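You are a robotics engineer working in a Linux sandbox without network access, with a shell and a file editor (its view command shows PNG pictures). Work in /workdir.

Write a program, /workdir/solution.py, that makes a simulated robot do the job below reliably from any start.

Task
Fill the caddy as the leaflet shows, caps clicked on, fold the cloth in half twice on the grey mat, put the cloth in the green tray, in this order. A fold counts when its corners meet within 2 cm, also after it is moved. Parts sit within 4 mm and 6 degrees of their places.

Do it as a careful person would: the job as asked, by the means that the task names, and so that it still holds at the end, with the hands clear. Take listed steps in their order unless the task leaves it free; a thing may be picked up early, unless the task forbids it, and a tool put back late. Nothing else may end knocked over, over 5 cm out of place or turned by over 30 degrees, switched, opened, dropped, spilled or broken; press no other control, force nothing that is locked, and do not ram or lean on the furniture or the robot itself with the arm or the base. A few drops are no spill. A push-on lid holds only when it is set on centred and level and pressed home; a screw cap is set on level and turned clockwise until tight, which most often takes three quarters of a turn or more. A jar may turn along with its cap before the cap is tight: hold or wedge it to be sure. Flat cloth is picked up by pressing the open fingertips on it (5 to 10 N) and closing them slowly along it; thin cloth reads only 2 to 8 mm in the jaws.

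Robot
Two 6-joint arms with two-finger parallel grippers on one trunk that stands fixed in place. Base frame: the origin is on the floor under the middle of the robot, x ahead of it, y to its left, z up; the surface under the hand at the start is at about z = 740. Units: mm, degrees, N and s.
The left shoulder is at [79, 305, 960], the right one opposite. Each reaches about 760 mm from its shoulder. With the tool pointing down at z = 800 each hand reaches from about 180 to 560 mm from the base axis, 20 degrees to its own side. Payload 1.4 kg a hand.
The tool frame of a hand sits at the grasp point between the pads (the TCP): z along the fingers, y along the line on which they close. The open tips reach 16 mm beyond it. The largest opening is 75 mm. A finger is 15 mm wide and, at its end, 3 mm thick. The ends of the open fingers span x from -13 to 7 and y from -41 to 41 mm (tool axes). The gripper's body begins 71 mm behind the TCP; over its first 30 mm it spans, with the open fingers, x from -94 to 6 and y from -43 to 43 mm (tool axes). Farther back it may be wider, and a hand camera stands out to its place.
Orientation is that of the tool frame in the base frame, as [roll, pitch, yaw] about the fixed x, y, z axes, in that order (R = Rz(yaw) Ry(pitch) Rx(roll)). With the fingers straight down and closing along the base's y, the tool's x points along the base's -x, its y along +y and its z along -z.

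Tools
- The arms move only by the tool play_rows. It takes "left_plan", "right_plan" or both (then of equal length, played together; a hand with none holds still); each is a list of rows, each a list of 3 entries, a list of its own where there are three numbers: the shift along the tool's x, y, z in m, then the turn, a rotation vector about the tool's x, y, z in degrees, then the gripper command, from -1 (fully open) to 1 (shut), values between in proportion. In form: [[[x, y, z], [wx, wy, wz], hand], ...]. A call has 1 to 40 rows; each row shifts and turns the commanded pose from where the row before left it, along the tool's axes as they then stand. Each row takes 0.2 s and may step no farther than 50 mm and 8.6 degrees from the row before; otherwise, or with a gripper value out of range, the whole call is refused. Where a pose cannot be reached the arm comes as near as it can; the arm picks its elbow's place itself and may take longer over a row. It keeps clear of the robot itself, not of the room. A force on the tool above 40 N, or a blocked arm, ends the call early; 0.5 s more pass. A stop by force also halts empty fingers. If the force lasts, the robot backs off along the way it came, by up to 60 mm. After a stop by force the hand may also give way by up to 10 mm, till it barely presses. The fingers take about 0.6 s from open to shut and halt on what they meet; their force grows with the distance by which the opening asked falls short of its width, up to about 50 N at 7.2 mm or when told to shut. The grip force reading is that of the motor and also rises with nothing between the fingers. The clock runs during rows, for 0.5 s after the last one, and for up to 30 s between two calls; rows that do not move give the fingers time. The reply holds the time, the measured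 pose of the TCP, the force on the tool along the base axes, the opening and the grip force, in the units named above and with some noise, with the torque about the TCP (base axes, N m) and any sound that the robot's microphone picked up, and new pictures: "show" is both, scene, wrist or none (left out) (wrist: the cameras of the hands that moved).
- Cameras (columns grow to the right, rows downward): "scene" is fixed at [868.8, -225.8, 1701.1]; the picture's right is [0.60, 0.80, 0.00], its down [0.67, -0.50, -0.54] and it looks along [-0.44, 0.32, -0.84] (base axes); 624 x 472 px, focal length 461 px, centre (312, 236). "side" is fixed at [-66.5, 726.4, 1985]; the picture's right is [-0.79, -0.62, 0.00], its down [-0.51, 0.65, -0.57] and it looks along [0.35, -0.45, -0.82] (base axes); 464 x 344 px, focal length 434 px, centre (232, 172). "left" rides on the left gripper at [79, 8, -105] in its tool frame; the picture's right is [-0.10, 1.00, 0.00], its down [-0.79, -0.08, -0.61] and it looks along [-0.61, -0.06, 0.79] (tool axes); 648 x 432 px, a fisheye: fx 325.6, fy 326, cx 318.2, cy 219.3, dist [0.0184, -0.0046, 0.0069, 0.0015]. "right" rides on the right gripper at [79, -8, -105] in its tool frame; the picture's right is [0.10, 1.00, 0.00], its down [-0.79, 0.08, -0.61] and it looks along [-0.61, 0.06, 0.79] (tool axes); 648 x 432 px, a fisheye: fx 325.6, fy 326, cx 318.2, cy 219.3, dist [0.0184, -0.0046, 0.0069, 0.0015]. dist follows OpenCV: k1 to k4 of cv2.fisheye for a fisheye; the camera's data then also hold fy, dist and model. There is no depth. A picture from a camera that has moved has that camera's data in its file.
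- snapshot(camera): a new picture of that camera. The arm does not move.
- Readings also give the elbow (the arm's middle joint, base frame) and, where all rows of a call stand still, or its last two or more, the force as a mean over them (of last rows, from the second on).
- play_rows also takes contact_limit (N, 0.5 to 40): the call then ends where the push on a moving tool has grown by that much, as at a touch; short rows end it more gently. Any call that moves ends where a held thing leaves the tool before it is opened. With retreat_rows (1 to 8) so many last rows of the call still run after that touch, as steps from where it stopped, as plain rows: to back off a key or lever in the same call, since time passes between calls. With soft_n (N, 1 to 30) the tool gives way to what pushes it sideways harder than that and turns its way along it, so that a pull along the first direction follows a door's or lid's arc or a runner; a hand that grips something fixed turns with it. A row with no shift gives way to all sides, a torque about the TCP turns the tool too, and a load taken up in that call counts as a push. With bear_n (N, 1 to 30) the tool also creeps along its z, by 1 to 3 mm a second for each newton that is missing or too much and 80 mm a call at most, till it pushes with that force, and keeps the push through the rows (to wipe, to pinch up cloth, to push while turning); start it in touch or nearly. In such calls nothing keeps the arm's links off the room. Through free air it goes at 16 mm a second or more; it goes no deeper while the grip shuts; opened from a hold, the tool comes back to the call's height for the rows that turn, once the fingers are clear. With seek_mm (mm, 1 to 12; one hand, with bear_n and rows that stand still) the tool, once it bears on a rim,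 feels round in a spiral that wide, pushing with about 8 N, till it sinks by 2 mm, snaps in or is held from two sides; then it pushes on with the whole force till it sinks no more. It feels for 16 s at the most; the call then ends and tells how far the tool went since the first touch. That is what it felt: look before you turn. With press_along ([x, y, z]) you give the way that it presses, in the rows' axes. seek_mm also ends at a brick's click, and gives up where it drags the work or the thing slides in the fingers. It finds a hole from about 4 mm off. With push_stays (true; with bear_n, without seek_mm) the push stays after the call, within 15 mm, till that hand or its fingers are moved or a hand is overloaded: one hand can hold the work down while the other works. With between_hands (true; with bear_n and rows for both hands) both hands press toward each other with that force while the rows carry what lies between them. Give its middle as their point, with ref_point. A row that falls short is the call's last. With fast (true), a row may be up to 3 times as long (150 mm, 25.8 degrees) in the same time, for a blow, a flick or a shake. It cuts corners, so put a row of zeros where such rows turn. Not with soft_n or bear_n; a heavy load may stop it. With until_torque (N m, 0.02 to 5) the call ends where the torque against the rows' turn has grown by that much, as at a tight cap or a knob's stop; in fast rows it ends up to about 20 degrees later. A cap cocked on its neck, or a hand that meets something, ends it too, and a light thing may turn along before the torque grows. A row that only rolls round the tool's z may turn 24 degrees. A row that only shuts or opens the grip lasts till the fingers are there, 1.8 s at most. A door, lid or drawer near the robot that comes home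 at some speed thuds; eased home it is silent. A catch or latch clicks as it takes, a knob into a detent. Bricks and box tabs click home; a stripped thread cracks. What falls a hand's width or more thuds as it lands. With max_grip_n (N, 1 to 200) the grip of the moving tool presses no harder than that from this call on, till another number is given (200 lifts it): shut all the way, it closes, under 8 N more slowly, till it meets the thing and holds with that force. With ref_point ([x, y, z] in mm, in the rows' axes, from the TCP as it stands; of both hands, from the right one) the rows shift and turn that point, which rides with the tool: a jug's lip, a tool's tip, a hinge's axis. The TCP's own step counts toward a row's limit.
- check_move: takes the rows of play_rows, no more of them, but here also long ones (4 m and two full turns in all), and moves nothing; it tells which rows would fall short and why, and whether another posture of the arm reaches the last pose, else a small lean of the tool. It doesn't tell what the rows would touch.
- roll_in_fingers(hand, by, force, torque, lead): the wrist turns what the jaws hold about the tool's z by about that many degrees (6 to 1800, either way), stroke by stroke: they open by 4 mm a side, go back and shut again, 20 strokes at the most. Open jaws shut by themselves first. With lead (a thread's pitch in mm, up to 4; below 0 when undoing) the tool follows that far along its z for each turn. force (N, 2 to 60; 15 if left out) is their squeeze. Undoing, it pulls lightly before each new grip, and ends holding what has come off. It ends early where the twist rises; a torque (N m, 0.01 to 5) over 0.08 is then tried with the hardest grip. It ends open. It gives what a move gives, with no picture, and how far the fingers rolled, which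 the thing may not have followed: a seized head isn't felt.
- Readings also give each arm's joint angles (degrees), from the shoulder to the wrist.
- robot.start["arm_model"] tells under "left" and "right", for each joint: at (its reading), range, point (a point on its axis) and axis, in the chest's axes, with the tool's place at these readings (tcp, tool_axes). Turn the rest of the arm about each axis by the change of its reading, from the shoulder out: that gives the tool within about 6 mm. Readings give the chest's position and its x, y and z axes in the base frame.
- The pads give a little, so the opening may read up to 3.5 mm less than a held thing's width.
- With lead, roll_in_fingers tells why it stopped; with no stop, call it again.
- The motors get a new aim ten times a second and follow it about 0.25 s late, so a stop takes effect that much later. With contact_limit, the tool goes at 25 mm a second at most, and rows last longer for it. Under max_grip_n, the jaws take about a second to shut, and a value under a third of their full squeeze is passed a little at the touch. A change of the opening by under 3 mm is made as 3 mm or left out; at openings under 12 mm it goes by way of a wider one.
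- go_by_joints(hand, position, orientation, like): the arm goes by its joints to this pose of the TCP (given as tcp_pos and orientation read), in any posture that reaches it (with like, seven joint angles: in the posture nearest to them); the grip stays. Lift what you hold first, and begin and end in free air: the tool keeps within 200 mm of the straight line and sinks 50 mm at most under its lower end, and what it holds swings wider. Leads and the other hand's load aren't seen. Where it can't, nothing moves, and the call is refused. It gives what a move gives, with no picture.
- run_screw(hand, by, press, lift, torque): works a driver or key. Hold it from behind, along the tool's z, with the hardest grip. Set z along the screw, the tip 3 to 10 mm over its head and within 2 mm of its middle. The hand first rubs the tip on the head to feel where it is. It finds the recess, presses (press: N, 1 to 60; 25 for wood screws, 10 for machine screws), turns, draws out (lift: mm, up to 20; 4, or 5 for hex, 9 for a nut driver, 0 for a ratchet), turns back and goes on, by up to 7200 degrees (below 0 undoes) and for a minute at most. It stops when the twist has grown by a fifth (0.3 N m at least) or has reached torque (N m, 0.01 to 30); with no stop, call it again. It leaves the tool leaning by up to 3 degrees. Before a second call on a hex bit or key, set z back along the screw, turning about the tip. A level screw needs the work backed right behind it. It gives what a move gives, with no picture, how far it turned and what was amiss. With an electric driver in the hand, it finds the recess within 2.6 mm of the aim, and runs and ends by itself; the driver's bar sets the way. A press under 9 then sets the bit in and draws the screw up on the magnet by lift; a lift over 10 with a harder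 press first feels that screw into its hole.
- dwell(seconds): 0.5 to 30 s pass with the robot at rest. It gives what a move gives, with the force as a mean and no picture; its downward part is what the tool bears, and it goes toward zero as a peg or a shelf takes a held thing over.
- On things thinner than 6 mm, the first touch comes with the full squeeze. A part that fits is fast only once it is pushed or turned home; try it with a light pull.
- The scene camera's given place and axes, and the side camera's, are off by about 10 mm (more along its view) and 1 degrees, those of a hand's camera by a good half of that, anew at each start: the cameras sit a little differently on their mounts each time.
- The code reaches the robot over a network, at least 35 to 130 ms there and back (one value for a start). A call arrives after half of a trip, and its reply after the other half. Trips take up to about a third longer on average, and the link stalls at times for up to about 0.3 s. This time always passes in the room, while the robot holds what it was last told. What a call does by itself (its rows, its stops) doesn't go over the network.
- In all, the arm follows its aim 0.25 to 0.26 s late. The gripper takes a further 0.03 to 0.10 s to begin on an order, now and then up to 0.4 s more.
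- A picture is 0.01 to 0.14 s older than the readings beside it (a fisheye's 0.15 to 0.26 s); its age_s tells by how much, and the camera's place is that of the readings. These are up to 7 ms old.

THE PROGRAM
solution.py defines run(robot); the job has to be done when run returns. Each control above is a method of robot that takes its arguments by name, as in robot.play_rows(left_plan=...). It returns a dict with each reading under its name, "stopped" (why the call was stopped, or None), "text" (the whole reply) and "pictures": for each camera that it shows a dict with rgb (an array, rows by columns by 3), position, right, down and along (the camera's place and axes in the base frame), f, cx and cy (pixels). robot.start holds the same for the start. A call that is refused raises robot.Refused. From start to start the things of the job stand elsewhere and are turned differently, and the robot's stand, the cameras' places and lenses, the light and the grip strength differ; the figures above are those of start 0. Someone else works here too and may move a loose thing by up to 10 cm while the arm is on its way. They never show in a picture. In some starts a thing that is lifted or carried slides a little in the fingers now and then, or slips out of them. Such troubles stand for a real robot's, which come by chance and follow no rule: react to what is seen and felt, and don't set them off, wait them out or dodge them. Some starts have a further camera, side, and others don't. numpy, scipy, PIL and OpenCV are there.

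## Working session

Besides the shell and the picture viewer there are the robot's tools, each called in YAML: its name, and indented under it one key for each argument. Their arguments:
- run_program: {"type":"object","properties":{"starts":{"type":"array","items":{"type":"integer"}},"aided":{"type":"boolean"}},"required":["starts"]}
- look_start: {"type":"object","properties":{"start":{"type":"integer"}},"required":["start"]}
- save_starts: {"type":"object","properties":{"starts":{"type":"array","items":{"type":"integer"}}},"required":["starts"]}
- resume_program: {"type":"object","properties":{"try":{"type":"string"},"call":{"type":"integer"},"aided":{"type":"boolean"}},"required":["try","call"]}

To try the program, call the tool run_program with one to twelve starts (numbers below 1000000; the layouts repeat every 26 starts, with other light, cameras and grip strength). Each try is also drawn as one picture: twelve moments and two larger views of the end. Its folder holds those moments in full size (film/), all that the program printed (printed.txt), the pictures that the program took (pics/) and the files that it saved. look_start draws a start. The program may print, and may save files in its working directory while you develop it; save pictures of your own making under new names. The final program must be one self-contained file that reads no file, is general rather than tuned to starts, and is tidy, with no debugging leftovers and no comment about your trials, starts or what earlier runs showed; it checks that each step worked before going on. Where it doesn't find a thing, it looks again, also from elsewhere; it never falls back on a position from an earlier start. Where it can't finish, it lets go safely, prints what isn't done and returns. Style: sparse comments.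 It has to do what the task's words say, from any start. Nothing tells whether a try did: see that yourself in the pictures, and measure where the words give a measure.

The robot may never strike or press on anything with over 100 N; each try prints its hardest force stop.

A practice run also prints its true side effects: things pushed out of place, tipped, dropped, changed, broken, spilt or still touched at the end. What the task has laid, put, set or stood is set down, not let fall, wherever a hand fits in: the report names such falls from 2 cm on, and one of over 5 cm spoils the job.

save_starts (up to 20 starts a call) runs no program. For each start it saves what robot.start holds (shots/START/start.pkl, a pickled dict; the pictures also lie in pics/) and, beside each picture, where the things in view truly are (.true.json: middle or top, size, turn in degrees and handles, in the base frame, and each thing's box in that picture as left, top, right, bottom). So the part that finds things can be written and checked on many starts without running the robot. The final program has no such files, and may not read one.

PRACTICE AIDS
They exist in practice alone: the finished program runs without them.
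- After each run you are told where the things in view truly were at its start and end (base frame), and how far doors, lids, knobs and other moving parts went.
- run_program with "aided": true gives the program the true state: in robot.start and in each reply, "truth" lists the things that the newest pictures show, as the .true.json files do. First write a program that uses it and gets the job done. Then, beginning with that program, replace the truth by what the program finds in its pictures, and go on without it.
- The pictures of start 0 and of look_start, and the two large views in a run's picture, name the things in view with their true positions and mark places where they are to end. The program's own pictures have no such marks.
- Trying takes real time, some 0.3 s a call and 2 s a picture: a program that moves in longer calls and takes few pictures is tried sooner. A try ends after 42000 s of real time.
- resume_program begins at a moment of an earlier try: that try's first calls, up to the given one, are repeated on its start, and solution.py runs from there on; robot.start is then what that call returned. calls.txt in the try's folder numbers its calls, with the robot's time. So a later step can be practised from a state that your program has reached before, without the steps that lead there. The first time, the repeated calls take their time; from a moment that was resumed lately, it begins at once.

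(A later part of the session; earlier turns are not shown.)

```bash
cd /workdir && cat dev/old8_cloth.txt; diff dev/old7_pinch.txt dev/old8_pinch.txt
```

```text
SIDE = 308.
HAND = {'left': 1, 'right': -1}
PEEL = [(-178, 80, 50, 40), (-130, 98, 52, 5), (-66, 68, 46, -35), (-20, 20, 26, -45)]
DRAPE = [(170, 245), (170, 200), (130, 160), (80, 105), (35, 45), (15, 22)]


class Folder(Pincher):
    """Folds the cloth and puts it into the tray."""

    def near_corners(self):
        """The left and the right corner of the edge that faces the robot."""
        views, (x, y, _) = [], self.mat.p
        for arm in self.arms * 3:
            views += self.tour(arm, self.on_mat(-80, 60 * HAND[arm.side]), 4)
            with suppress(Stuck):
                outline, cut = cloth_outline(views, Map(x - 260, x + 300, y - 320, y + 320, 2), MAT + 2)
                corners = corners_of(outline)
                left, right = map(level, np.roll(corners, -np.argmax(corners @ [-1, 1]), 0)[:2])
                if not cut.any() and abs(norm(left - right) - SIDE) < 25:
                    self.park(arm)
                    return {self.left: left, self.right: right}
        raise Stuck('the cloth was not found lying open')

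    def holding(self, arm, spot, way, pitch=0., also=()):
        """The pose that brings the held cloth to a spot."""
        return self.posture(arm, spot, way, arm.facing, range(-60, 61, 3), pitch, 10, also, range(-40, 41, 10), apart=False)

    def pick(self, arm, corner, edges, depth, layers, facings):
        """Looks at a corner, whose edges face two ways, and scoops it up; returns its place and whether it is held."""
        def place():
            options = []
            for twist, facing in product(range(-40, 41, 8), facings):
                with suppress(Stuck):
                    way = rot(2, twist) @ -unit(sum(edges))
                    tool = self.astride(arm, corner, way, facing, depth, layers)
                    options.append((slant(tool) ** 2 + .7 * (layers * twist) ** 2 + 500 * (facing != facings[0]), facing, tool, way))
            if not options:
                raise Stuck('the cloth is out of reach')
            _, arm.facing, tool, way = min(options, key=lambda option: option[0])
            return tool, way

        for aside in (0, 30, 0, -30, 0):
            tool = place()[0]
            with suppress(Stuck):
                self.hover(arm, tool.shifted(abs(aside) * UP - aside * level(tool.R[:, 0], 0)), depth + 6)
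            view = self.look(arm)
            seen = cloth_corner([view], corner, *edges, self.ground(corner) + 2 * layers - 1, 60)
            self.tell('end ' + arm.side, seen, view)  # dev
            if seen is not None:
                miss = seen - corner
                corner = seen if layers == 1 else corner + miss * min(.4, 4 / max(norm(miss), 1))
                if not aside and (layers > 1 or norm(miss) < 15):
                    break
        facings = [arm.facing]
        tool, way = place()
        return corner, way, self.scoop(arm, tool, way, layers)

    def unroll(self, hinges, depth, layers, iron=0):
        """Sets the held pleats down, each at a spot and facing a way; the front finger lets go, and the rear one combs and presses them flat."""
        low, wide, comb = min(5 + 2 * layers, 10), depth + 8, depth - K('comb', 12)
        tools = {arm: self.holding(arm, spot + low * UP, way, also=[(comb + wide / 2) * way]) for arm, (spot, way) in hinges.items()}

        def poses(*vias):
            return {arm: [tools[arm].shifted(on * way + up * UP + np.copysign(wide / 2, tools[arm].R[:, 1] @ way) * tools[arm].R[:, 1]) for on, up in vias]
                    for arm, (_, way) in hinges.items()}

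        self.carry({arm: [tool] for arm, tool in tools.items()}, free=False)
        for arm, tool in tools.items():
            self.settle(arm, (tool * Pose(TIP)).p, TIP, 1.5, 2)
        self.tell('laid%.0f' % slant(tool))  # dev
        self.carry(poses((0, 0)), 6, wide)
        self.carry(poses((comb, 1)), 6)
        self.tell('combed', None, self.look(arm))  # dev
        if iron:
            self.carry(poses((comb, 1 - low)), 4, free=False)
            self.play({arm: np.linspace(arm.order, self.bearing_on(arm, -iron * UP, TIP), 4)[1:] for arm in hinges})
        self.carry(poses((comb, 12), (comb, 38)), 12, free=False)

    def take_corners(self, corners, deeper):
        """Each hand takes a near corner and they pull the edge between them taut; returns how far ahead and left of its corner each grips."""
        axes = rot(2, bearing(corners[self.left] - corners[self.right]) - 90)
        (ahead, left, _), insets = axes.T, {}
        for more in (0, 4, 12, 12, 24):
            for arm in [arm for arm in self.arms if arm not in insets]:
                hand = HAND[arm.side]
                corners[arm], _, held = self.pick(arm, corners[arm], (-ahead, hand * left), 28 + 4 * (arm is deeper) + more, 1, (-hand, hand))
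                if held:
                    insets[arm] = level(arm.grasp - corners[arm], 0) @ axes
                else:
                    self.rise(arm)
            if len(insets) == 2:
                down = {arm: arm.tool() for arm in self.arms}
                with suppress(Slipped):
                    self.carry({arm: [down[arm].shifted(30 * UP + HAND[arm.side] * left * shift) for shift in (0, 12)] for arm in self.arms}, free=False)
                log('   insets', *[v[:2].round() for v in insets.values()], 'span %.0f' % ((self.tip(self.left) - self.tip(self.right)) @ left))  # dev
                insets = {arm: inset for arm, inset in insets.items() if arm.opening > HELD}
                if len(insets) == 2:
                    self.insets, self.span = insets, norm(self.tip(self.left) - self.tip(self.right))
                    return
                self.carry({arm: [down[arm].shifted((3 if arm in insets else 30) * UP)] for arm in self.arms})
        raise Stuck('a corner of the cloth could not be picked up')

    def site(self):
        """Where the cloth's far edge is to lie, and the arm that then best reaches both its ends."""
        options = []
        for arm, x, y in product(self.arms, (20, 0, -20), (-8, 7, 22)):
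            edge = self.mat * flat(x, y, 0)
            left, right = edge.carry(np.array([[0, SIDE / 2, 0], [0, -SIDE / 2, 0]]))
            tilt = lambda arm, spot, yaw, facing, *leans: slant(self.posture(arm, spot, edge.R @ heading(yaw), facing, *leans, width=60, twists=(-15, 0, 15)))
            with suppress(Stuck):
                tilts = np.array([tilt(self.left, left + 20 * heading(60), 45, -1), 1.4 * tilt(arm, left, -135, 1, [0]), tilt(arm, right, -45, 1), 2 * max(440 - edge.p[0], 0)])
                options.append((tilts @ tilts + .3 * ((x - 10) ** 2 + (y - 7) ** 2), edge, arm))
        return min(options, key=lambda option: option[0], default=(0, self.mat, self.left))[1:]

    def far_corners(self, corners, radius):
        left = unit(corners[self.left] - corners[self.right])
        for arm in self.arms:
            view = self.look(arm)
            seen = cloth_corner([view], corners[arm], np.cross(left, UP), HAND[arm.side] * left, MAT + 1, radius)
            self.tell('far ' + arm.side, seen, view)  # dev
            corners[arm] = corners[arm] if seen is None else seen
        log('  at', *(self.mat.inv().carry(np.array(list(corners.values())))[:, :2].round()))  # dev
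        return Pose(sum(corners.values()) / 2, rot(2, bearing(corners[self.left] - corners[self.right]) - 90))

    def stretched(self, edge, back, up, yaw):
        """Where each hand holds its corner, and the way it faces, so far back and up from the place where the held edge is to lie."""
        return {arm: ((edge * Pose([-back - self.insets[arm][0], HAND[arm.side] * self.span / 2 + K('bias', 0), up])).p, edge.R @ heading(HAND[arm.side] * yaw)) for arm in self.arms}

    def spread(self, edge, *vias):
        self.carry({arm: [self.holding(arm, *self.stretched(edge, *via)[arm]) for via in vias] for arm in self.arms}, 12, free=False)

    def lay(self, edge, short):
        self.spread(edge, (20, 22, 45))
        self.unroll(self.stretched(edge, short, 0, 45), max(map(norm, self.insets.values())), 1)

    def turn_over(self):
        """Lays the cloth on its other face. The corners that were held then curl up, so a finger can later get under all layers."""
        self.fixtures[0] = box(-2000, 2000, -2000, 2000, 0, TABLE + 22)
        self.take_corners(self.near_corners(), self.right)
        near = self.mat * flat(max(-160, 285 - self.mat.p[0]), np.clip(-.3 * self.mat.p[1], -20, 10), 0)
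        length = min(295, 625 - near.p[0])
        self.spread(near, (-130, 235, 0), (-30, 305, 0), (20, 305, 0), (-10, 272, 0), (-115, 235, 0))
        self.tell('trailed'); self.shot('trailed')  # dev
        far = near * flat(length, 0, 0)
        self.spread(far, (.6 * (length - 115), 165, 0), (.3 * (length - 115), 80, 30))
        self.lay(far, 0)
        self.flipped = True  # dev

    def fold_once(self):
        """Both hands take the near corners, draw the cloth to the near part of the mat and lay them on the far ones."""
        goal, self.peeler = self.site()
        log('   site', (self.mat.inv() * goal).p[:2], self.peeler.side)  # dev
        self.take_corners(self.near_corners(), self.left)
        goal = goal * flat(-5, 0, 0, -5)
        corners = {arm: (goal * Pose([20, HAND[arm.side] * SIDE / 2, 0])).p for arm in self.arms}
        self.spread(goal, (50, 235, 0))
        miss = (goal.inv() * self.far_corners(corners, 70)).p
        self.spread(goal * flat(-np.clip(miss[0], 10, 70), -np.clip(miss[1], -30, 30), 0), (50, 235, 0), (105, 165, 0))
        self.spread(self.far_corners(corners, 70), (135, 130, 10), (65, 62, 32))
        self.lay(self.far_corners(corners, 40), K('short', 0))
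        self.ends = corners

    def fold_again(self):
        """One hand peels the left end over: first toward the crease, which flips the end, then out to the right corners."""
        arm, corner, target = self.peeler, self.ends[self.left], self.ends[self.right]
        across = unit(target - corner)
        ahead = np.cross(UP, across)
        self.park(self.other(arm))
        for depth in K('deep', (22, 30, 40)):
            corner, way, held = self.pick(arm, corner, (ahead, -across), depth, 2, [1])
            down = arm.tool()
            self.carry({arm: [down.shifted(22 * UP + 5 * way), self.holding(arm, level(arm.grasp + 42 * way, MAT + 38), way)]}, 12)
            view = self.look(arm)
            self.tell('raised', None, view)  # dev
            if held and not self.left_behind(view, corner + 25 * way, way):
                break
            self.carry({arm: [down.shifted(22 * UP + 5 * way), down.shifted(2 * UP)]}, 8, free=False)
            self.carry({arm: [down.shifted(4 * UP - way * depth / 2)]}, 5, depth)
            self.rise(arm)
        else:
            raise Stuck('the two left corners could not be picked up')
        inset = level(arm.grasp - corner, 0)
        hinge = target + (inset @ ahead + K('hx', -1)) * ahead - (inset @ across - K('hy', 2)) * across
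        log('   inset %.0f %.0f' % (inset @ ahead, inset @ across))  # dev
        self.carry({arm: [self.holding(arm, hinge + on * across - back * ahead + up * UP, rot(2, -yaw) @ across) for on, back, up, yaw in K('peel', PEEL)]}, K('step', 12))
        self.unroll({arm: (hinge, unit(across + ahead))}, norm(inset), 2)
        self.stack = target, (ahead, across)

    def left_behind(self, view, corner, inward):
        """Tells whether a picture still shows cloth where a corner lay."""
        spots = corner + np.concatenate([depth * rot(2, np.arange(-30, 31, 10)) @ unit(inward) for depth in (12, 15, 18)])
        log('   blue %.2f' % blueness(view, spots), view.sees(spots).sum())  # dev
        return blueness(view, spots) > .5

    def shift_tray(self, goal):
        """The right hand slides the tray by its near wall."""
        arm = self.right
        for _ in range(3):
            self.park(self.left)
            inward = rot(2, (bearing(self.tray.pose.R[:, 0]) + 45) % 90 - 45)[:, 0]
            spot, shift = level(self.tray.pose.p - 99.5 * inward, TABLE + 14), level(goal - self.tray.pose.p, 0)
            if norm(shift) < 20:
                return
            tool = self.posture(arm, spot, inward, 1, also=[40 * UP, shift, shift + 40 * UP], twists=(0, 180), width=30, skip=[self.tray])
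            self.grip([arm], 30, 4)
            self.travel(arm, arm.joints(tool * Pose(-35 * UP)))
            self.settle(arm, spot - 30 * tool.R[:, 2], TIP, 2)
            self.glide(arm, tool, 10)
            self.grip([arm], 0, 6, max_grip_n=10)
            log('   tray tilt %.0f' % slant(tool), self.tip(arm) - spot, arm.opening)  # dev
            with suppress(Slipped):
                self.glide(arm, tool.shifted(shift), 8, False)
            self.tray.pose = self.tray.pose.shifted(level(self.tip(arm) - spot, 0))
            self.grip([arm], 30, 4)
            self.glide(arm, arm.tool() * Pose(-40 * UP))
            self.find(self.tray)
        raise Stuck('the tray could not be slid along')

    def draping(self):
        """The place in the tray for the held corners, the way they point there, and the poses that lead to it."""
        way = rot(2, bearing(self.tray.pose.R[:, 0]) % 90 + 45) @ heading(90 * (bearing(self.tray.pose.R[:, 0]) % 90 < 45))
        spot = level(self.tray.pose.p + K('corner', 80) * way, TABLE + 4)
        return spot, way, [self.holding(self.right, spot - back * way + up * UP, way) for back, up in K('drape', DRAPE)]

    def stow(self):
        """The right hand lifts the pack by its four corners and lays it into the tray, which it first draws within reach."""
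        arm, (corner, edges) = self.right, self.stack
        self.find(self.tray)
        home = self.tray.pose.p
        excess = norm((home - SHOULDER['right'])[:2]) - 540
        if excess > 80:
            self.shift_tray(home + [-excess, np.clip(self.on_mat(0, -325)[1] - home[1], -15, 15), 0])
        self.park(self.left)
        corner, way, held = self.pick(arm, corner, edges, K('deepest', 24), 4, [-1])
        self.carry({arm: [arm.tool().shifted(22 * UP + 5 * way), self.holding(arm, level(arm.grasp + 15 * way, MAT + 50), way)]}, 12)
        self.tell('lifted', None, self.look(arm))  # dev
        if self.corners()[:, 2].min() < MAT + 25: raise Stuck('missed')  # dev
        self.carry({arm: [self.holding(arm, level(arm.grasp + on * way, MAT + up), way) for on, up in ((35, 125), (90, 210), (90, 245))]})
        spot, onward, poses = self.draping()
        self.carry({arm: poses[:1]})
        self.tell('hung'); self.shot('hung')  # dev
        self.carry({arm: poses[1:]}, 12)
        self.unroll({arm: (spot, onward)}, 20, 4, K('iron4', 0))
        self.tell('patted', None, self.look(arm))  # dev
        if excess > 80:
            self.shift_tray(home)
4c4
< THICK = {1: 1.5, 2: 2.2}
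---
> THICK = {1: 1.5, 2: 2.2, 4: 4.5}
141,153d140
<         with suppress(Slipped):
<             self.relax(arm)
<         return arm.opening > HELD
< 
<     def straddle(self, arm, tool):
<         """Both fingers slide over the ground and gather what lies between them; tells whether they hold it."""
<         self.touch(arm, tool, -7 * UP)
<         self.play({arm: np.linspace(arm.order, self.bearing_on(arm, -K('f4', 3.5) * UP, fingertip(tool.R)), 3)[1:]})
<         self.fingers(arm, tool.R[:, 1])  # dev
<         widths = np.r_[np.linspace(arm.opening, 13, int(arm.opening / 6))[1:], 0, 0]
<         with suppress(Slipped):
<             self.play({arm: [arm.order] * len(widths)}, [jaw(width) for width in widths])
<         self.fingers(arm, tool.R[:, 1])  # dev
```

```bash
cd /workdir && cat src/n_run.py src/g_motion.py src/c_arm.py
```

```text
class Job(Folder):
    def survey(self):
        self.calibrate()
        self.furnish()

    def clear_off(self):
        for arm in self.arms:
            with suppress(Stuck):
                self.park(arm)
        self.park(self.left)

    def give_up(self):
        """Sets down whatever the hands hold, and takes them away."""
        self.rescue()
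        arms = [arm for arm in self.arms if not arm.held and HELD < arm.opening < 9]
        with suppress(Stuck):
            if arms:
                self.carry({arm: [arm.tool().shifted((MAT + 35 - self.tip(arm)[2]) * UP)] for arm in arms})
        for arm in arms:
            with suppress(Stuck):
                self.grip([arm], 40, 4)
                self.rise(arm)
        with suppress(Stuck):
            self.clear_off()


def run(robot):
    job = Job(robot)
    steps = {'finding the things': job.survey, 'filling the caddy': job.fill, 'the first fold': job.fold_once,
             'the second fold': job.fold_again, 'putting the cloth into the tray': job.stow}
    for k, step in enumerate(steps.values()):
        try:
            step()
            job.clear_off()
        except Stuck as trouble:
            job.give_up()
            print(f'Stopped, as {trouble}. Not done: ' + ', '.join(list(steps)[k:]))
            return
    print('Done')
PARK = {'left': np.array([10., -28., 98., 85., 0., 0.]), 'right': np.array([-25., -28., 98., 85., 0., 0.])}
EFFORT = np.array([1.5, 1.5, 1., .7, .7, .4])
ROBOT = [box(-100, 170, -430, 430, 785, 860), rod(860, 1800, 50)] + [rod(-100, 40, 62).at(Pose(p)) for p in SHOULDER.values()]


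def jaw(width):
    return float(np.clip(1 - 2 * width / OPEN, -1, 1))


def resample(values, times):
    return np.stack([np.interp(times, np.arange(len(values)), column) for column in np.transpose(values)], -1)


class Motion:
    """Moves the arms among the obstacles."""

    def __init__(self, robot):
        self.robot = robot
        self.left, self.right = self.arms = [Arm(side, robot.start) for side in ('left', 'right')]
        self.fixtures, self.things = [], []
        self.chance = np.random.default_rng(1)
        self.snaps = 0

    def other(self, arm):
        return self.right if arm is self.left else self.left

    def scenery(self, skip=()):
        return [solid for thing in self.things if thing not in skip and all(thing is not arm.held for arm in self.arms)
                for solid in thing.solids()]

    def obstacles(self, arm, skip=()):
        return self.fixtures + [solid.at(arm.base) for solid in ROBOT] + self.scenery(skip)

    def play(self, orders, grips=None, **options):
        """Sends each arm its motor orders, cut into rows that the robot accepts."""
        if not all(np.isfinite(o).all() for o in orders.values()):
            raise Stuck('a pose is out of reach')
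        sizes = [np.maximum(norm(shift) / 42, norm(swing) / 7.5) for shift, swing in (arm.steps(o) for arm, o in orders.items())]
        times = np.concatenate([k + np.arange(1, n + 1) / n for k, n in enumerate(np.max(sizes, 0).astype(int) + 1)])
        rows = {arm: resample(np.c_[np.r_[[arm.order], o], np.r_[arm.grip, [arm.grip] * len(o) if grips is None else grips]], times)
                for arm, o in orders.items()}
        for part in np.array_split(np.arange(len(times)), (len(times) + 39) // 40):
            plans = {arm.side + '_plan': arm.rows(r[part, :6], r[part, 6]) for arm, r in rows.items()}
            try:
                reply = self.robot.play_rows(**plans, **options)
            except self.robot.Refused as refusal:
                raise Stuck(str(refusal))
            self.snaps += any(line.startswith('heard') and ('snap' in line or 'click' in line) for line in reply['text'].splitlines())
            for arm, r in rows.items():
                arm.order, arm.grip = r[part[-1], :6], r[part[-1], 6]
                arm.read(reply)
            if reply['stopped'] or 'fell short' in reply['text'] or 'out of reach' in reply['text']:
                for arm in rows:
                    arm.order = arm.q.copy()
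                raise (Slipped if 'held thing' in reply['text'] else Halted)(reply['stopped'] or 'a pose was out of reach')
        return reply

    def follow(self, paths, free=True):
        """Takes the arms along paths of joint angles; in free air, what they miss corrects the next orders."""
        self.play({arm: arm.orders(path) for arm, path in paths.items()})
        for arm, path in paths.items():
            if free:
                arm.order = arm.order + .4 * np.clip(arm.q - path[-1], -1.5, 1.5)

    def glide(self, arm, goal, step=20., free=True):
        path = arm.line(goal, step)
        if slack(path).min() < -1:
            raise Stuck('a straight move is out of reach')
        self.follow({arm: path}, free)

    def nudge(self, arm, shift, point=(0., 0., 0.), rows=1, free=True):
        """Shifts a point of the tool a little, by the three strong joints, which move more finely than the wrist."""
        change = np.linalg.solve(arm.levers(point)[:, :3], shift)
        moved = np.r_[np.abs(change) > .025, [False] * 3]
        path = arm.q + np.outer(np.arange(1, rows + 1) / rows, np.r_[change, 0, 0, 0] * moved)
        self.play({arm: np.where(moved, arm.orders(path), arm.order)})
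        if free:
            arm.order = arm.order + .5 * moved * np.clip(arm.q - path[-1], -1, 1)

    def settle(self, arm, target, point=(0., 0., 0.), within=.7, tries=4):
        for _ in range(tries):
            miss = target - (arm.tool() * Pose(point)).p
            if norm(miss * [1, 1, .5]) < within:
                break
            self.nudge(arm, miss, point, int(norm(miss) / 10) + 1)

    def grip(self, arms, width, rows=3, **options):
        return self.play({arm: [arm.order] * rows for arm in arms}, [jaw(width)] * rows, **options)

    def bearing_on(self, arm, force, point):
        """Motor orders with which a point of the tool pushes with a force on what it touches."""
        give = np.degrees(force @ arm.levers(point)) / STIFFNESS
        arm.lead = np.sign(give)
        return arm.q + give + STICTION * np.tanh(give / .3)

    def look(self, arm):
        reply = self.play({arm: [arm.order]}, show='wrist')
        return View(arm, reply['pictures'][arm.side]['rgb'])

    def route(self, arm, goal, margin=25.):
        """Joint angles to pass on a free way to the goal."""
        solids, load = self.obstacles(arm) + self.other(arm).solids(), arm.load()
        ends = np.array([arm.q, goal])
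        tools = arm.tool(ends)
        near = gap(solids, arm.balls(ends, arm.opening, load), margin)
        if near[1] < -8:
            raise Stuck('something is in the way of the arm')

        def clear(q):
            way = norm(arm.tool(q).p[:, None] - tools.p)
            need = np.minimum((near + .2 * way).min(1), margin) - 2
            return (gap(solids, arm.balls(q, arm.opening, load), margin) >= need) & (slack(q) >= min(0, slack(ends).min()))

        nodes = [ends - [0, lift, 0, 0, 0, 0] for lift in (5, 10, 17, 25, 35)]
        nodes += [arm.joints(tools.shifted(way * d)) for d in (30, 70, 130) for way in (UP, -tools.R[..., 2], UP - tools.R[..., 2])]
        nodes += [np.c_[ends[:, 0], [PARK[arm.side][1:]] * 2]]
        nodes += [ends - [0, 12, 0, 0, 0, 0] + self.chance.normal(0, 12, (2, 6)) / EFFORT for _ in range(20)]
        nodes = np.concatenate(nodes)
        nodes = nodes[slack(nodes) > 0]
        nodes = np.r_[ends, nodes[clear(nodes)]]
        cost, passed = norm((nodes[:, None] - nodes) * EFFORT) + 4, set()
        while True:
            length, before = sparse.csgraph.dijkstra(cost, False, 1, True)
            if np.isinf(length[0]):
                raise Stuck('there is no free way for the arm')
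            way = [0]
            while way[-1] != 1:
                way.append(before[way[-1]])
            for a, b in zip(way, way[1:]):
                if (a, b) not in passed and not clear(np.linspace(nodes[a], nodes[b], int(cost[a, b] / 1.5) + 2)).all():
                    cost[a, b] = cost[b, a] = 0
                    break
                passed.add((a, b))
            else:
                return nodes[way[1:]]

    def travel(self, arm, goal):
        if np.abs(goal - arm.q).max() > 1:
            self.follow({arm: arm.sweep(self.route(arm, goal))})

    def park(self, arm):
        self.travel(arm, PARK[arm.side])
FLEX = np.array([0., .035, .065, .13, .35, 0.])
BACKLASH = .11
STICTION = np.array([.24, .25, .2, .15, .15, .15])
STIFFNESS = np.radians([80e3, 80e3, 80e3, 10e3, 10e3, 10e3])
LINK_MASS = [0., 1.47, .98, .47, .4, .8]
OPEN = 75.


class Stuck(Exception):
    """A step that did not work."""


class Lost(Stuck):
    """A thing that is nowhere to be seen."""


class Halted(Stuck):
    """A move that ended early."""


class Slipped(Halted):
    """A thing that has left the fingers."""


def joint_axes(frames):
    return [frame[..., k] for frame, k in zip(frames, (2, 1, 1, 1, 2, 0))]


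def droop(side, q):
    """Degrees by which the links hang off their motors under their own weight."""
    origins, frames, _, _ = chain(side, q)
    centres = [origins[0], (origins[1] + origins[2]) / 2, (origins[2] + origins[3]) / 2 + 20 * frames[2][..., 2],
               (origins[3] + origins[4]) / 2, origins[4] + 20 * frames[4][..., 0], origins[4] + frames[5] @ [80., 0., -10.]]
    torque = np.stack([sum(np.sum(np.cross(centres[k] - origins[j], -.00981 * LINK_MASS[k] * UP) * axis, -1)
                           for k in range(j, 6)) for j, axis in enumerate(joint_axes(frames))], -1)
    return FLEX * torque + BACKLASH * np.tanh(torque / .05)


class Arm:
    """One arm. Its joint angles are those of the motors; its poses are true ones, as far as it is calibrated."""

    def __init__(self, side, reply):
        self.side = side
        self.offsets = np.zeros(6)
        self.mount = Pose(*MOUNT[side])
        self.base = Pose()
        self.lens = Lens(reply['pictures'][side])
        self.lead = np.zeros(6)
        self.grip = -1.
        self.held = self.hold = self.grasp = None
        self.read(reply)
        self.order = self.q.copy()

    def read(self, reply):
        self.q = inverse(self.side, *pose_of(reply, self.side))
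        if not np.all(np.abs(self.q - joints_of(reply, self.side)) < 3):
            self.q = joints_of(reply, self.side)
        self.q[0] -= BACKLASH * self.lead[0]
        self.opening = reply[self.side + '_grip_width']
        self.force = np.array(reply.get(self.side + '_mean force', reply[self.side + '_ft_force']), float)

    def tool(self, q=None):
        q = self.q if q is None else q
        return self.base * Pose(*forward(self.side, q + self.offsets + droop(self.side, q)))

    def joints(self, tool):
        local = (self.base.inv() * tool)[...]
        q = inverse(self.side, local.p, local.R) - self.offsets
        return q - droop(self.side, q - droop(self.side, q))

    def balls(self, q, opening, load=None):
        """Balls that cover the arm from the elbow on, and what it holds."""
        origins, frames, _, _ = chain(self.side, q + self.offsets)
        fore = [origins[2] + frames[2] @ [x, 0., z] for x, z in ((0, 0), (60, 55), (120, 60), (180, 60), (245, 60))]
        centres = self.base.carry(np.stack(fore + [origins[4], origins[4] + 35 * frames[4][..., 2]], -2))
        radii = np.broadcast_to(np.array([48., 38, 36, 36, 44, 44, 40])[:, None], centres.shape[:-1] + (1,))
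        hand = hand_balls(self.side, opening)
        hand = hand if load is None else np.r_[hand, load]
        return np.concatenate([carry_balls(self.tool(q), hand), np.concatenate([centres, radii], -1)], -2)

    def load(self):
        return carry_balls(self.hold, self.held.shape.balls) if self.held else None

    def solids(self):
        """The arm as an obstacle for the other one."""
        balls, half = self.balls(self.q, self.opening)[-8:], self.opening / 2
        balls = np.r_[balls, [[*(balls[1, :3] + SHOULDER[self.side]) / 2, 70]]]
        hand = [box(-97, 9, -47, 47, -103, -69), box(0, 97, -26, 26, -123, -87)]
        hand += [box(x, 7, -half - thick, half + thick, z - 18, z) for x, thick, z in ((-24, 5, 16), (-43, 12, -2), (-62, 19, -20), (-88, 27, -38), (-88, 27, -52))]
        return [Solid(Pose(centre), [0, 0, 0], pad=r) for *centre, r in balls] + [solid.at(self.tool()) for solid in hand]

    def levers(self, point, q=None):
        """Millimetres that a point of the tool moves for a degree of each joint."""
        q = self.q if q is None else q
        return ((self.tool(q + .01 * np.eye(6)) * Pose(point)).p - (self.tool(q) * Pose(point)).p).T / .01

    def line(self, goal, step=25., start=None):
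        start = start or self.tool()
        n = int(max(norm(goal.p - start.p) / step, norm(turn_of(start.R.T @ goal.R)) / 5)) + 1
        return self.joints(start.toward(goal, np.arange(1, n + 1) / n))

    def sweep(self, vias, step=30.):
        """A path through joint space, in steps that rows can take."""
        path, start = [], self.q
        for via in vias:
            poses = self.tool(np.linspace(start, via, 25))
            shift = norm(np.diff(poses.p, axis=0)).max()
            swing = norm(turn_of(np.swapaxes(poses.R[:-1], 1, 2) @ poses.R[1:])).max()
            ticks = np.linspace(0, 1, int(24 * max(shift / step, swing / 6)) + 2)
            path += list(start + np.outer(np.r_[ticks[1] / 2, ticks[1:-1], 1 - ticks[1] / 3, 1], via - start))
            start = via

    def orders(self, path):
        """Motor orders for a path: each joint is led by as much as friction keeps it back."""
        orders, last = [], self.q
        for q in path:
            moved = np.abs(q - last) > .02
            self.lead = np.where(moved, np.sign(q - last), self.lead)
            last = np.where(moved, q, last)
            orders.append(last + STICTION * self.lead)
        return np.array(orders)

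    def steps(self, orders):
        poses = Pose(*forward(self.side, np.r_[[self.order], orders]))
        steps = poses[:-1].inv() * poses[1:]
        return steps.p, turn_of(steps.R)

    def rows(self, orders, grips):
        return [[(p / 1000).tolist(), w.tolist(), float(g)] for p, w, g in zip(*self.steps(orders), grips)]
```

```bash
cd /workdir && cat build.py var.sh cz.sh dev/cgo.py dev/cdbg.py dev/rec.py dev/dbg.py
```

```text
import sys,glob
parts=[open(f).read().strip('\n') for f in sorted(glob.glob('/workdir/src/[a-z]_*.py'))]
def join(parts): return '\n\n\n'.join(parts)+'\n'
open('/workdir/lib.py','w').write(join(parts+[open('/workdir/dev/rec.py').read()]))
if len(sys.argv)>1 and sys.argv[1]=='final': open('/workdir/solution.py','w').write(''.join(l for l in join(parts).splitlines(True) if not l.rstrip().endswith('# dev')))
elif len(sys.argv)>1: open('/workdir/solution.py','w').write(join(parts+[open('/workdir/dev/'+f+'.py').read() for f in ['rec']+sys.argv[1:]]))
#!/bin/bash
# var.sh FROM 'variants' builds...
echo "$1" > tmp/from; echo "$2" > tmp/variants; rm -rf tmp/lock; mkdir tmp/lock; shift 2; python3 build.py "$@"
#!/bin/bash
# cz.sh RUN : very compact cloth log
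python3 - $1 <<'PY'
import sys,glob,re
for d in sorted(glob.glob(f'runs/{sys.argv[1]}_start*')):
    L=open(d+'/out.txt',errors='ignore').read().split('\n');out='== '+d[5:];on=False;at=''
    for l in L:
        l=re.sub(r' +',' ',l.replace('np.float64','')).strip();l=re.sub(r'\.(?=[ \]])','',l);l=re.sub(r'([\[,|]) ',r'\1',l);w=l.split(' ')[0]
        if w=='VARIANT' and '{}' not in l: out+=' '+l[8:]
        on=on or w in('site','STUCK','end','drape','restored','tray')
        if not on or re.match(r'check|restored|File|Trace|refit|JUMP|opened|stack|far|over|combed|STOW|down|freed|[~^]|$',l) or re.match(r'[a-z_., ]+(\(| = )',l): continue
        if w=='at': at=l[2:];continue
        if w=='end': out+=' e('+(l.split('err ')[1] if 'err' in l else '?')+')';continue
        if w=='pinch': m=re.match(r'pinch (.)\w+ tilt (\S+) z (\S+) (\S+) -> (\S+) inner slid (\S+) opening (\S+)',l);out+=' %s%s z%s,%s,%s s%s o%s'%m.groups();continue
        l=re.sub(r' c3 [^|]*\|',' ',l);l=re.sub(r' (\S+) (\S+)$',lambda m:''.join(' o'+v for v in m.groups() if float(v)<15),l) if ' top ' in l else l
        if w.startswith('laid'): out+=at+' '+w+(' '+l.split(' ')[-1]);at='';continue
        out+=('\n' if w in('TURN_OVER','FOLD_ONCE','FOLD_AGAIN','lifted','patted','STUCK') else ' ')+l.replace('SPREAD ','S')
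    print(out)
PY
def run(robot):
    robot = Rec(robot); t0 = time.time(); S = os.getcwd().split('start')[-1].split('_')[0]; f = '/workdir/tmp/cal/%s.pkl' % S
    try:
        pick_variant()
        if robot.start['clock'] > 1: b = restore(Folder, robot); b.__dict__.setdefault('snaps', 0)
        elif os.path.exists(f):
            b = Folder.__new__(Folder); b.__dict__.update(undump(f, robot)); b.__dict__.setdefault('snaps', 0)
            for a in b.arms: a.lead[:] = 0; a.grip = -1.; a.read(robot.start); a.order = a.q.copy()
            b.park(b.right); b.park(b.left)
        else: b = Folder(robot); b.calibrate(); dump(b.__dict__, f)
        if not b.things:
            b.furnish()
            if b.bottle.pose.p[1] < b.mat.p[1] + 275: b.find(b.caddy); b.place(b.bottle); b.park(b.left); b.park(b.right); log('CLEARED')
        b.fixtures[0] = box(-2000, 2000, -2000, 2000, 0, TABLE + 22); stage = getattr(b, 'stage', 0)
        for k, name in enumerate(K('steps', ['turn_over', 'fold_once', 'fold_again', 'stow'])):
            if k < stage: continue
            getattr(b, name)(); b.park(b.left); b.park(b.right); b.shot(name); b.tell(name.upper()); b.stage = k + 1; checkpoint(b, name.replace('_', '-'))
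    except Stuck as e: log('STUCK', e)
    except Exception: print(traceback.format_exc()[-300:]); log(traceback.format_exc())
    print('calls', robot.n, 'real %.0f' % (time.time() - t0))
def _corners(self):
    T = self.robot.truth
    if 'cloth' not in T or 'grey mat' not in T: return None
    m = T['grey mat']['top']; C = (self.mat * flat(m[0], m[1], MAT).inv()).carry(np.array(T['cloth']['own_corners'], float))
    if not hasattr(self, 'c0'): self.c0 = int(np.argmax(C[:, 1] - C[:, 0]))
    return np.roll(C, -self.c0, 0)[::-1 if hasattr(self, 'flipped') else 1]
def _tell(self, tag, seen=None, view=None):
    C = _corners(self); s = ''
    if view is not None: cv2.imwrite('v_%03d_%s.jpg' % (self.robot.n, tag.replace(' ', '-')), view.rgb[..., ::-1])
    if C is None: return log(tag, self.robot.n, seen)
    f = lambda c: '%4.0f,%4.0f,%3.0f|' % tuple(c @ getattr(self, 'turned', np.eye(3))); t = self.robot.truth['cloth']
    if seen is not None: s = 'err ' + ' '.join('%.1f,%.1f' % tuple((p - C[norm(C - p).argmin()])[:2]) for p in np.atleast_2d(seen))
    elif view is not None and tag[:3] in ('nea', 'far', 'end'): s = 'UNSEEN'
    two = norm(C[0] - C[1]) < 150
    log('%-12s %3d c3 %s' % (tag, self.robot.n, f(self.mat.inv().carry(C[3:])[0])), f(C[0] - C[2 if two else 3]), *((f(C[1] - C[2]), f(C[3] - C[2]), 'SPREAD %.0f xy %.0f' % (max(norm(p - q) for p, q in combinations(C, 2)), max(norm((p - q)[:2]) for p, q in combinations(C, 2)))) if two else (f(C[1] - C[2]), '%.0f %.0f' % (norm(C[0] - C[1]), norm(C[2] - C[3])))),
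        'top %.0f' % (t['top_z'] - MAT), '%.1f %.1f' % (self.left.opening, self.right.opening), s)
def _fingers(self, arm, way):
    T = arm.tool(); f = T.carry(fingertip(T.R) + np.array([[0, 1, 0], [0, -1, 0]]) * arm.opening / 2); f = f[np.argsort(f @ way)]
    if arm.opening > 15: self._f0 = f
    else: log('     pinch', arm.side, 'tilt %.0f z %.1f %.1f -> %.1f inner slid %.1f opening %.1f' % (np.degrees(np.arccos(-T.R[2, 2])), *(self._f0[:, 2] - MAT), f[0, 2] - MAT, (f[1] - self._f0[1]) @ way, arm.opening))
Motion.tell, Motion.fingers, Motion.corners = _tell, _fingers, _corners
_K = {}
def K(name, default): return _K.get(name, default)
def pick_variant():
    V = eval(open('/workdir/tmp/variants').read()); k = 0
    while True:
        try: os.mkdir('/workdir/tmp/lock/%d' % k); break
        except FileExistsError: k += 1
    _K.update(V[k % len(V)]); log('VARIANT', _K)

def _say(self, tag, arm, corner, way):
    C = _corners(self)
    if C is None: return
    F = np.array([way, np.cross(UP, way), UP]); C = (C[[2, 1, 0, 3] if norm(C[0] - C[1]) < 150 else [3, 0]] - corner) @ F.T
    T = arm.tool(); f = T.carry(fingertip(T.R) + np.array([[0, 1, 0], [0, -1, 0]]) * arm.opening / 2); f = (f[np.argsort(f @ way)] - corner) @ F.T
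    log('.%-6s' % tag, '%.0f %.0f %.1f %.1f #' % (*f[0], f[1, 2]), '|'.join('%.0f %.0f %.0f' % tuple(c) for c in C), arm.opening)
Motion.say = _say
import pickle, time, os, traceback, glob, io
np.set_printoptions(precision=1, suppress=True, linewidth=200)
class Rec:
    def __init__(self, robot, n0=0):
        self._r = robot; self.n = n0; self.start = robot.start; self.Refused = robot.Refused
        self._f = open('log.pkl', 'wb'); self._t = open('text.txt', 'w'); self.truth = {}; self.last = robot.start
        self._save('start', {}, robot.start)
    def _save(self, name, kw, r):
        r2 = dict(r)
        r2['pictures'] = {k: {**{a: b for a, b in v.items() if a != 'rgb'}, 'png': cv2.imencode('.png', v['rgb'])[1]} for k, v in r.get('pictures', {}).items()} if name == 'start' else list(r.get('pictures', {}))
        pickle.dump((self.n, name, kw, r2), self._f); self._f.flush()
        for t in r.get('truth') or []:
            o = self.truth.get(t['name']); self.truth[t['name']] = t; c = lambda t: np.array(t.get('centre') or t.get('top') or [0, 0, 0], float)
            if o and norm(c(t) - c(o)) > 7 and abs(c(t)[2] - c(o)[2]) < 2 and t['name'] != 'cloth' and c(t)[2] < 812: log('   JUMP', self.n, t['name'], c(o), c(t))
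        extra = [l for l in r.get('text', '').split('\n') if l and not l.startswith(('left_', 'right_', 'chest', 'clock', 'left joints', 'right joints'))]
        print(self.n, name, {k: (len(v) if k.endswith('plan') else v) for k, v in kw.items()}, r.get('clock'), r.get('stopped'), extra, file=self._t, flush=True)
    def __getattr__(self, name):
        f = getattr(self._r, name)
        def g(**kw):
            self.n += 1
            r = f(**kw); self._save(name, kw, r)
            if 'clock' in r and name != 'check_move': self.last = r
            return r
        return g
_out = []
def log(*a):
    if not _out: _out.append(open('out.txt', 'w'))
    print(*a, file=_out[0], flush=True)
Solid.pad = 0.
def _png(b): return cv2.imdecode(b, 1)
def _blank(c): return c.__new__(c)
class _P(pickle.Pickler):
    def __init__(s, f):
        super().__init__(f); s.names = {id(v): k for k, v in globals().items() if isinstance(v, (type, Shape)) and k[0] != '_' or k in ('_png', '_blank')}
    def persistent_id(s, o):
        if isinstance(o, Rec): return 'robot'
        if isinstance(o, View) : o.__dict__.pop('colour', None); o.__dict__.pop('dullness', None); o.__dict__.pop('clear', None)
        return s.names.get(id(o))
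def dump(o, path):
    with open(path, 'wb') as f: _P(f).dump(o)
def undump(path, robot=None):
    class U(pickle.Unpickler):
        def persistent_load(s, k): return robot if k == 'robot' else globals()[k]
    return U(open(path, 'rb')).load()
def checkpoint(bench, tag=''):
    r = bench.robot
    dump(bench.__dict__, 'ck_%d_%s_%s.pkl' % (r.n, tag, r.last.get('clock'))); log('checkpoint', r.n, tag)
def restore(cls, robot):
    st = robot.start; best = None
    for f in sorted(glob.glob('/workdir/runs/' + open('/workdir/tmp/from').read().strip() + '*/ck_*.pkl')):
        if abs(float(f[:-4].split('_')[-1]) - st['clock']) > 15: continue
        d = undump(f, robot)
        miss = sum(np.abs(a.q - joints_of(st, a.side)).max() for a in d['arms']) + abs(float(f[:-4].split('_')[-1]) - st['clock']) - 9 * (os.path.exists('/workdir/tmp/from') and '/' + open('/workdir/tmp/from').read().strip() in f)
        if best is None or miss <= best[0]: best = miss, f, d
    b = cls.__new__(cls); b.__dict__.update(best[2]); robot.n = int(os.path.basename(best[1]).split('_')[1]); log('restored', best[1], best[0])
    return b
TRUE_NAME = {'caddy': 'marker caddy', 'eraser': 'board eraser', 'bottle': 'board spray bottle'}
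TRUE_MID = {id(CADDY): 23, id(ERASER): 15.5, id(BOTTLE): 58, id(MARKER): 64, id(CAP): 20, id(TRAY): 4}
def _true(self, thing):
    T = self.robot.truth; t = T.get(TRUE_NAME.get(thing.name, thing.name.replace(' cap', ' marker cap'))); m = T.get('grey mat')
    if t is None or m is None: return None
    return (self.mat * flat(m['top'][0], m['top'][1], MAT).inv()).carry(np.array([t.get('centre') or t['top']], float))[0], t
def _note(self, tag, thing, pose, score=0):
    t = _true(self, thing); c = (pose * Pose(TRUE_MID[id(thing.shape)] * UP)).p
    log('   ', tag, thing.name, '%.2f' % score, 'moved', c - (thing.pose * Pose(TRUE_MID[id(thing.shape)] * UP)).p, *(('err', c - t[0], 'tilt', t[1].get('tilt')) if t else ()))
def _crop(self, view, spot, tag):
    cv2.imwrite('c_%03d_%s.jpg' % (self.robot.n, tag), view.rgb[..., ::-1])
def _desc(self, st):
    q = st.arm.joints(st.tool); return '%s tilt %.0f q5 %.0f q6 %.0f' % (st.arm.side, np.degrees(np.arccos(-st.tool.R[2, 2])), q[4], q[5])
def _shot(self, tag, cam='scene'):
    r = self.robot.snapshot(camera=cam); cv2.imwrite('s_%03d_%s.png' % (self.robot.n, tag), r['pictures'][cam]['rgb'][..., ::-1])
Motion.note, Motion.crop, Motion.desc, Motion.shot, Motion.true = _note, _crop, _desc, _shot, _true
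Motion.mark = lambda self, tag: checkpoint(self, tag.replace(' ', '-'))
_look, _states = Motion.look, []
def _logged_look(self, arm):
    v = _look(self, arm)
    if not _states: _states.append(open('states.pkl', 'wb'))
    pickle.dump((self.robot.n, arm.side, [(a.q, a.opening, a.held and a.held.name, a.hold and (a.hold.p, a.hold.R)) for a in self.arms],
                 {t.name: (t.pose.p, t.pose.R, t.base and t.base.name) for t in self.things if t.pose}, self.robot.truth.get('cloth')), _states[0]); _states[0].flush()
    return v
Motion.look = _logged_look
```

```bash
cd /workdir && cp dev/old7_pinch.txt src/l_pinch.py && cp dev/old7_cloth.txt src/m_cloth.py
python3 - <<'E'
from ed import *
f='src/m_cloth.py'
sub(f,"""                if len(insets) == 2:
                    return insets
""","""                if len(insets) == 2:
                    self.insets, self.span = insets, norm(self.tip(self.left) - self.tip(self.right))
                    return
""")
sub(f,"between them taut; returns how far ahead and left of its corner each grips.","between them taut.")
block(f,"    def fold_once(self):","    def fold_again(self):",'''    def stretched(self, edge, back, up, yaw):
        """Where each hand holds its corner, and the way it faces, so far back and up from where the held edge is to lie."""
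        return {arm: ((edge * Pose([-back - self.insets[arm][0], HAND[arm.side] * self.span / 2 - K('bias', 1), up])).p,
                      edge.R @ heading(HAND[arm.side] * yaw)) for arm in self.arms}

    def spread(self, edge, *vias):
        self.carry({arm: [self.holding(arm, *self.stretched(edge, *via)[arm]) for via in vias] for arm in self.arms}, 12, free=False)

    def fold_once(self):
        """Both hands take the near corners, draw the cloth to the near part of the mat and lay them on the far ones."""
        self.fixtures[0] = box(-2000, 2000, -2000, 2000, 0, TABLE + 22)
        goal, self.peeler = self.site()
        log('   site', (self.mat.inv() * goal).p[:2], self.peeler.side)  # dev
        self.take_corners(self.near_corners())
        goal = goal * flat(-5, 4, 0, 5)
        corners = {arm: (goal * Pose([20, HAND[arm.side] * SIDE / 2, 0])).p for arm in self.arms}
        self.spread(goal, (50, 235, 0))
        miss = (goal.inv() * self.far_corners(corners, 70)).p
        self.spread(goal * flat(-np.clip(miss[0], 10, 70), -np.clip(miss[1], -30, 30), 0), (50, 235, 0), (105, 165, 0))
        self.spread(self.far_corners(corners, 70), (135, 130, 10), (65, 62, 32))
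        edge = self.far_corners(corners, 40)
        self.spread(edge, (20, 22, 45))
        self.unroll(self.stretched(edge, K('short', 4), 0, 45), max(map(norm, self.insets.values())), 1)
        for arm in self.arms:
            view = self.look(arm)
            seen = cloth_corner([view], corners[arm], edge.R[:, 0], HAND[arm.side] * edge.R[:, 1], MAT + 3, 60)
            self.tell('opened', None, view); log('    over', seen if seen is None else (seen - corners[arm]).round()[:2])  # dev
        self.ends = corners

''')
sub(f,"K('hx', -1)","K('hx', 3)"); sub(f,"K('hy', 2)","K('hy', 7)")
block(f,"            held = self.straddle(","        else:\n            raise Stuck('the four",'''            if self.straddle(arm, grip(outmost - np.clip((outmost - corner) @ out + K('deepest', 19), 21, 29) * out)):
                break
            self.carry({arm: [arm.tool()] * 4}, 5, 45)
            self.rise(arm)
            self.pat(arm, corner - 20 * out + 5 * UP)
''')
sub(f,"        if self.corners()[:, 2].min() < MAT + 12: raise Stuck('missed')  # dev\n","""        self.rise(arm, 38)
        self.tell('lifted', None, self.look(arm))  # dev
        if self.corners()[:, 2].min() < MAT + 12: raise Stuck('missed')  # dev
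""")
f='src/l_pinch.py'
block(f,"    def rise(self","    def hover(",'''    def rise(self, arm, height=35.):
        goal = self.tip(arm) + height * UP
        for _ in range(3):
            with suppress(Slipped):
                return self.nudge(arm, goal - self.tip(arm), TIP, 3)

''')
s=open(f).read(); i=s.rindex("return arm.opening > HELD"); open(f,'w').write(s[:i]+"return HELD < arm.opening < 9\n")
sub('dev/cgo.py',"['turn_over', 'fold_once'","['fold_once'")
E
cat ed.py; cat t34.py; cat reach.sh
```

```text
def sub(f,a,b):
    f='/workdir/'+f;s=open(f).read();assert s.count(a)==1,(f,a,s.count(a));open(f,'w').write(s.replace(a,b))
def block(f,start,end,new):
    f='/workdir/'+f;s=open(f).read();i=s.index(start);j=s.index(end,i) if end else len(s);open(f,'w').write(s[:i]+new+s[j:])
# offline reach test of the cloth stages over layouts (perfect perception, no contact)
import sys, re, numpy as np, off, camlib
src = open('solution.py').read(); G = {'__name__': 'x'}; exec(src, G); globals().update({k: v for k, v in G.items() if k[0] != '_'})
import os; os.makedirs('tmp/mock', exist_ok=True); os.chdir('tmp/mock')
if len(sys.argv) > 1: G['_K'].update(eval(sys.argv[1]))
class Fake(Folder):
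    worst = 0; tight = 99
    def play(s, orders, grips=None, **o):
        for a, O in orders.items():
            if not np.isfinite(O).all(): raise Stuck('nan')
            s.worst = max(s.worst, np.degrees(np.arccos(-a.tool(np.array(O)).R[:, 2, 2])).max() if a.tool(O[-1]).p[2] < 800 else 0)
            a.order = np.array(O[-1]); a.q = a.order - STICTION * a.lead
            if grips is not None: a.grip = grips[-1]; a.opening = max(4, (1 - a.grip) * 37.5)
        s.tight = min(s.tight, gap(s.left.solids(), s.right.balls(s.right.q, s.right.opening)))
    def look(s, a): return None
    def tell(s, *a): pass
    def shot(s, *a): pass
    def fingers(s, *a): pass
    def find(s, t): pass
    def posture(s, arm, spot, way, *a, **k): s.last = (arm.side, spot.round(), round(bearing(way)), a[0]); return Folder.posture(s, arm, spot, way, *a, **k)
    def corners(s): return np.full((4, 3), 999.)
    def near_corners(s): return dict(zip(s.arms, [s.on_mat(max(-160, 285 - s.mat.p[0]), y) for y in (154, -154)] if hasattr(s, 'flipped') else s.Q))
    def left_behind(s, *a): return False
G['cloth_corner'] = lambda v, c, *a: c; G['log'] = lambda *a: print('   ', *a, end='') if 'drape' in a[0] or 'site' in a[0] or 'tray' in a[0] else None
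for S in eval(sys.argv[2]) if len(sys.argv) > 2 else range(26):
    b = Fake.__new__(Fake); b.__dict__.update(undump('/workdir/tmp/cal/3.pkl')); T = camlib.truth(S)
    for a in b.arms: a.q = PARK[a.side].copy(); a.order = a.q.copy()
    b.mat = flat(*T['grey mat']['top'][:2], MAT); b.tray = Thing('tray', TRAY, 'green'); b.tray.pose = flat(*T['tray']['top'][:2], TABLE, T['tray']['yaw'])
    b.caddy = Thing('caddy', CADDY); b.caddy.pose = flat(*T['marker caddy']['centre'][:2], TABLE, T['marker caddy']['yaw']); b.things = [b.tray, b.caddy]; b.markers = [Thing(i, MARKER, i) for i in INKS]; b.bottle = Thing('b', BOTTLE); b.eraser = Thing('e', ERASER)
    for t in b.markers + [b.bottle, b.eraser]: t.pose = b.seat(t).poses()[0]; b.things.append(t)
    b.fixtures = [box(-2000, 2000, -2000, 2000, 0, TABLE + 22)]; C = np.array(T['cloth']['own_corners'], float); C[:, 2] = MAT; b.Q = np.roll(C, -np.argmax(C[:, 1] - C[:, 0]), 0)
    print(S, end=' ')
    for name in ('turn_over', 'fold_once', 'fold_again', 'stow'):
        b.worst, b.tight = 0, 99
        try: getattr(b, name)(); print(name[-4:], 'tilt %.0f gap %.0f' % (b.worst, b.tight), end=' | '); b.park(b.left); b.park(b.right)
        except Stuck as e:
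            import traceback; print(name, 'STUCK', e, [f.name for f in traceback.extract_tb(e.__traceback__)][-3:], b.last, end=''); break
    print()
rm -f tmp/o_range*; for r in "range(0,13)" "range(13,26)"; do python3 t34.py "{}" "$r" > "tmp/o_$r.txt" 2>&1 & done; wait; cat tmp/o_range* | sed 's/  */ /g; s/\. / /g; s/\.]/]/g; s/tilt//g; s/ gap [0-9]* |//g; s/stow.*//; s/site//; s/once//; s/\(tray *[0-9]*\) \[[^]]*\] [0-9.]*/\1/g' | cut -c1-160 | tail -28
```

```bash
cd /workdir && sed -i "s/('turn_over', 'fold_once'/('fold_once'/" t34.py && cat > cy.sh <<'E'
#!/bin/bash
# cy.sh RUN : one or two lines per start
python3 - $1 <<'PY'
import sys,glob,re
for d in sorted(glob.glob(f'runs/{sys.argv[1]}_start*'),key=lambda d:int(d.split('start')[1].split('_')[0])):
    out=d.split('start')[1]+':'
    for l in open(d+'/out.txt',errors='ignore').read().split('\n'):
        l=re.sub(r' +',' ',l).strip();l=re.sub(r'([\[,|]) ',r'\1',l);w=l.split(' ')[0]
        if w=='VARIANT' and '{}' not in l: out+=' '+re.sub(r"[' :{}]",'',l[8:])
        if w=='pinch': m=re.match(r'pinch (.)\w+ tilt (\S+) .* opening (\S+)',l);out+=' %s%s/%s'%m.groups()
        if w in('FOLD_ONCE','FOLD_AGAIN','STOW'):
            p=l.split('|');out+=' '+{'FOLD_ONCE':'F1','FOLD_AGAIN':'F2'}.get(w,w)+' '+'|'.join(p[1:-1])
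        if w in('FOLD_AGAIN','lifted','down','freed','STOW') and 'SPREAD' in l:
            m=re.search(r'SPREAD (\d+) xy (\d+) top (\S+)',l);out+=' %s%s'%(w[0] if w.islower() else 'S',m[1])+('' if w.islower() else ' t'+m[3])
        if w in('STUCK','Traceback'): out+=' '+l[:50]
    print(out)
PY
E
chmod +x cy.sh; ./var.sh none "[dict()]" dbg cdbg cgo; python3 t34.py "{}" "[3,12]" | cut -c1-300
```

```text
3        site [ 0. -8.] leftonce tilt 27 gap 30 | gain tilt 42 gap 30 |        tray tilt 6 [-0.   0.3 -0. ] 4       drape way -45 tilt 30       tray tilt 6 [-0.   0.1  0. ] 4stow tilt 60 gap 30 | 
12        site [-20.   7.] leftonce tilt 27 gap 30 | gain tilt 31 gap 30 |        tray tilt 17 [-0.   0.   1.3] 4       drape way 28 tilt 31       tray tilt 17 [-0.  -0.   1.3] 4stow tilt 60 gap 30 | 
```

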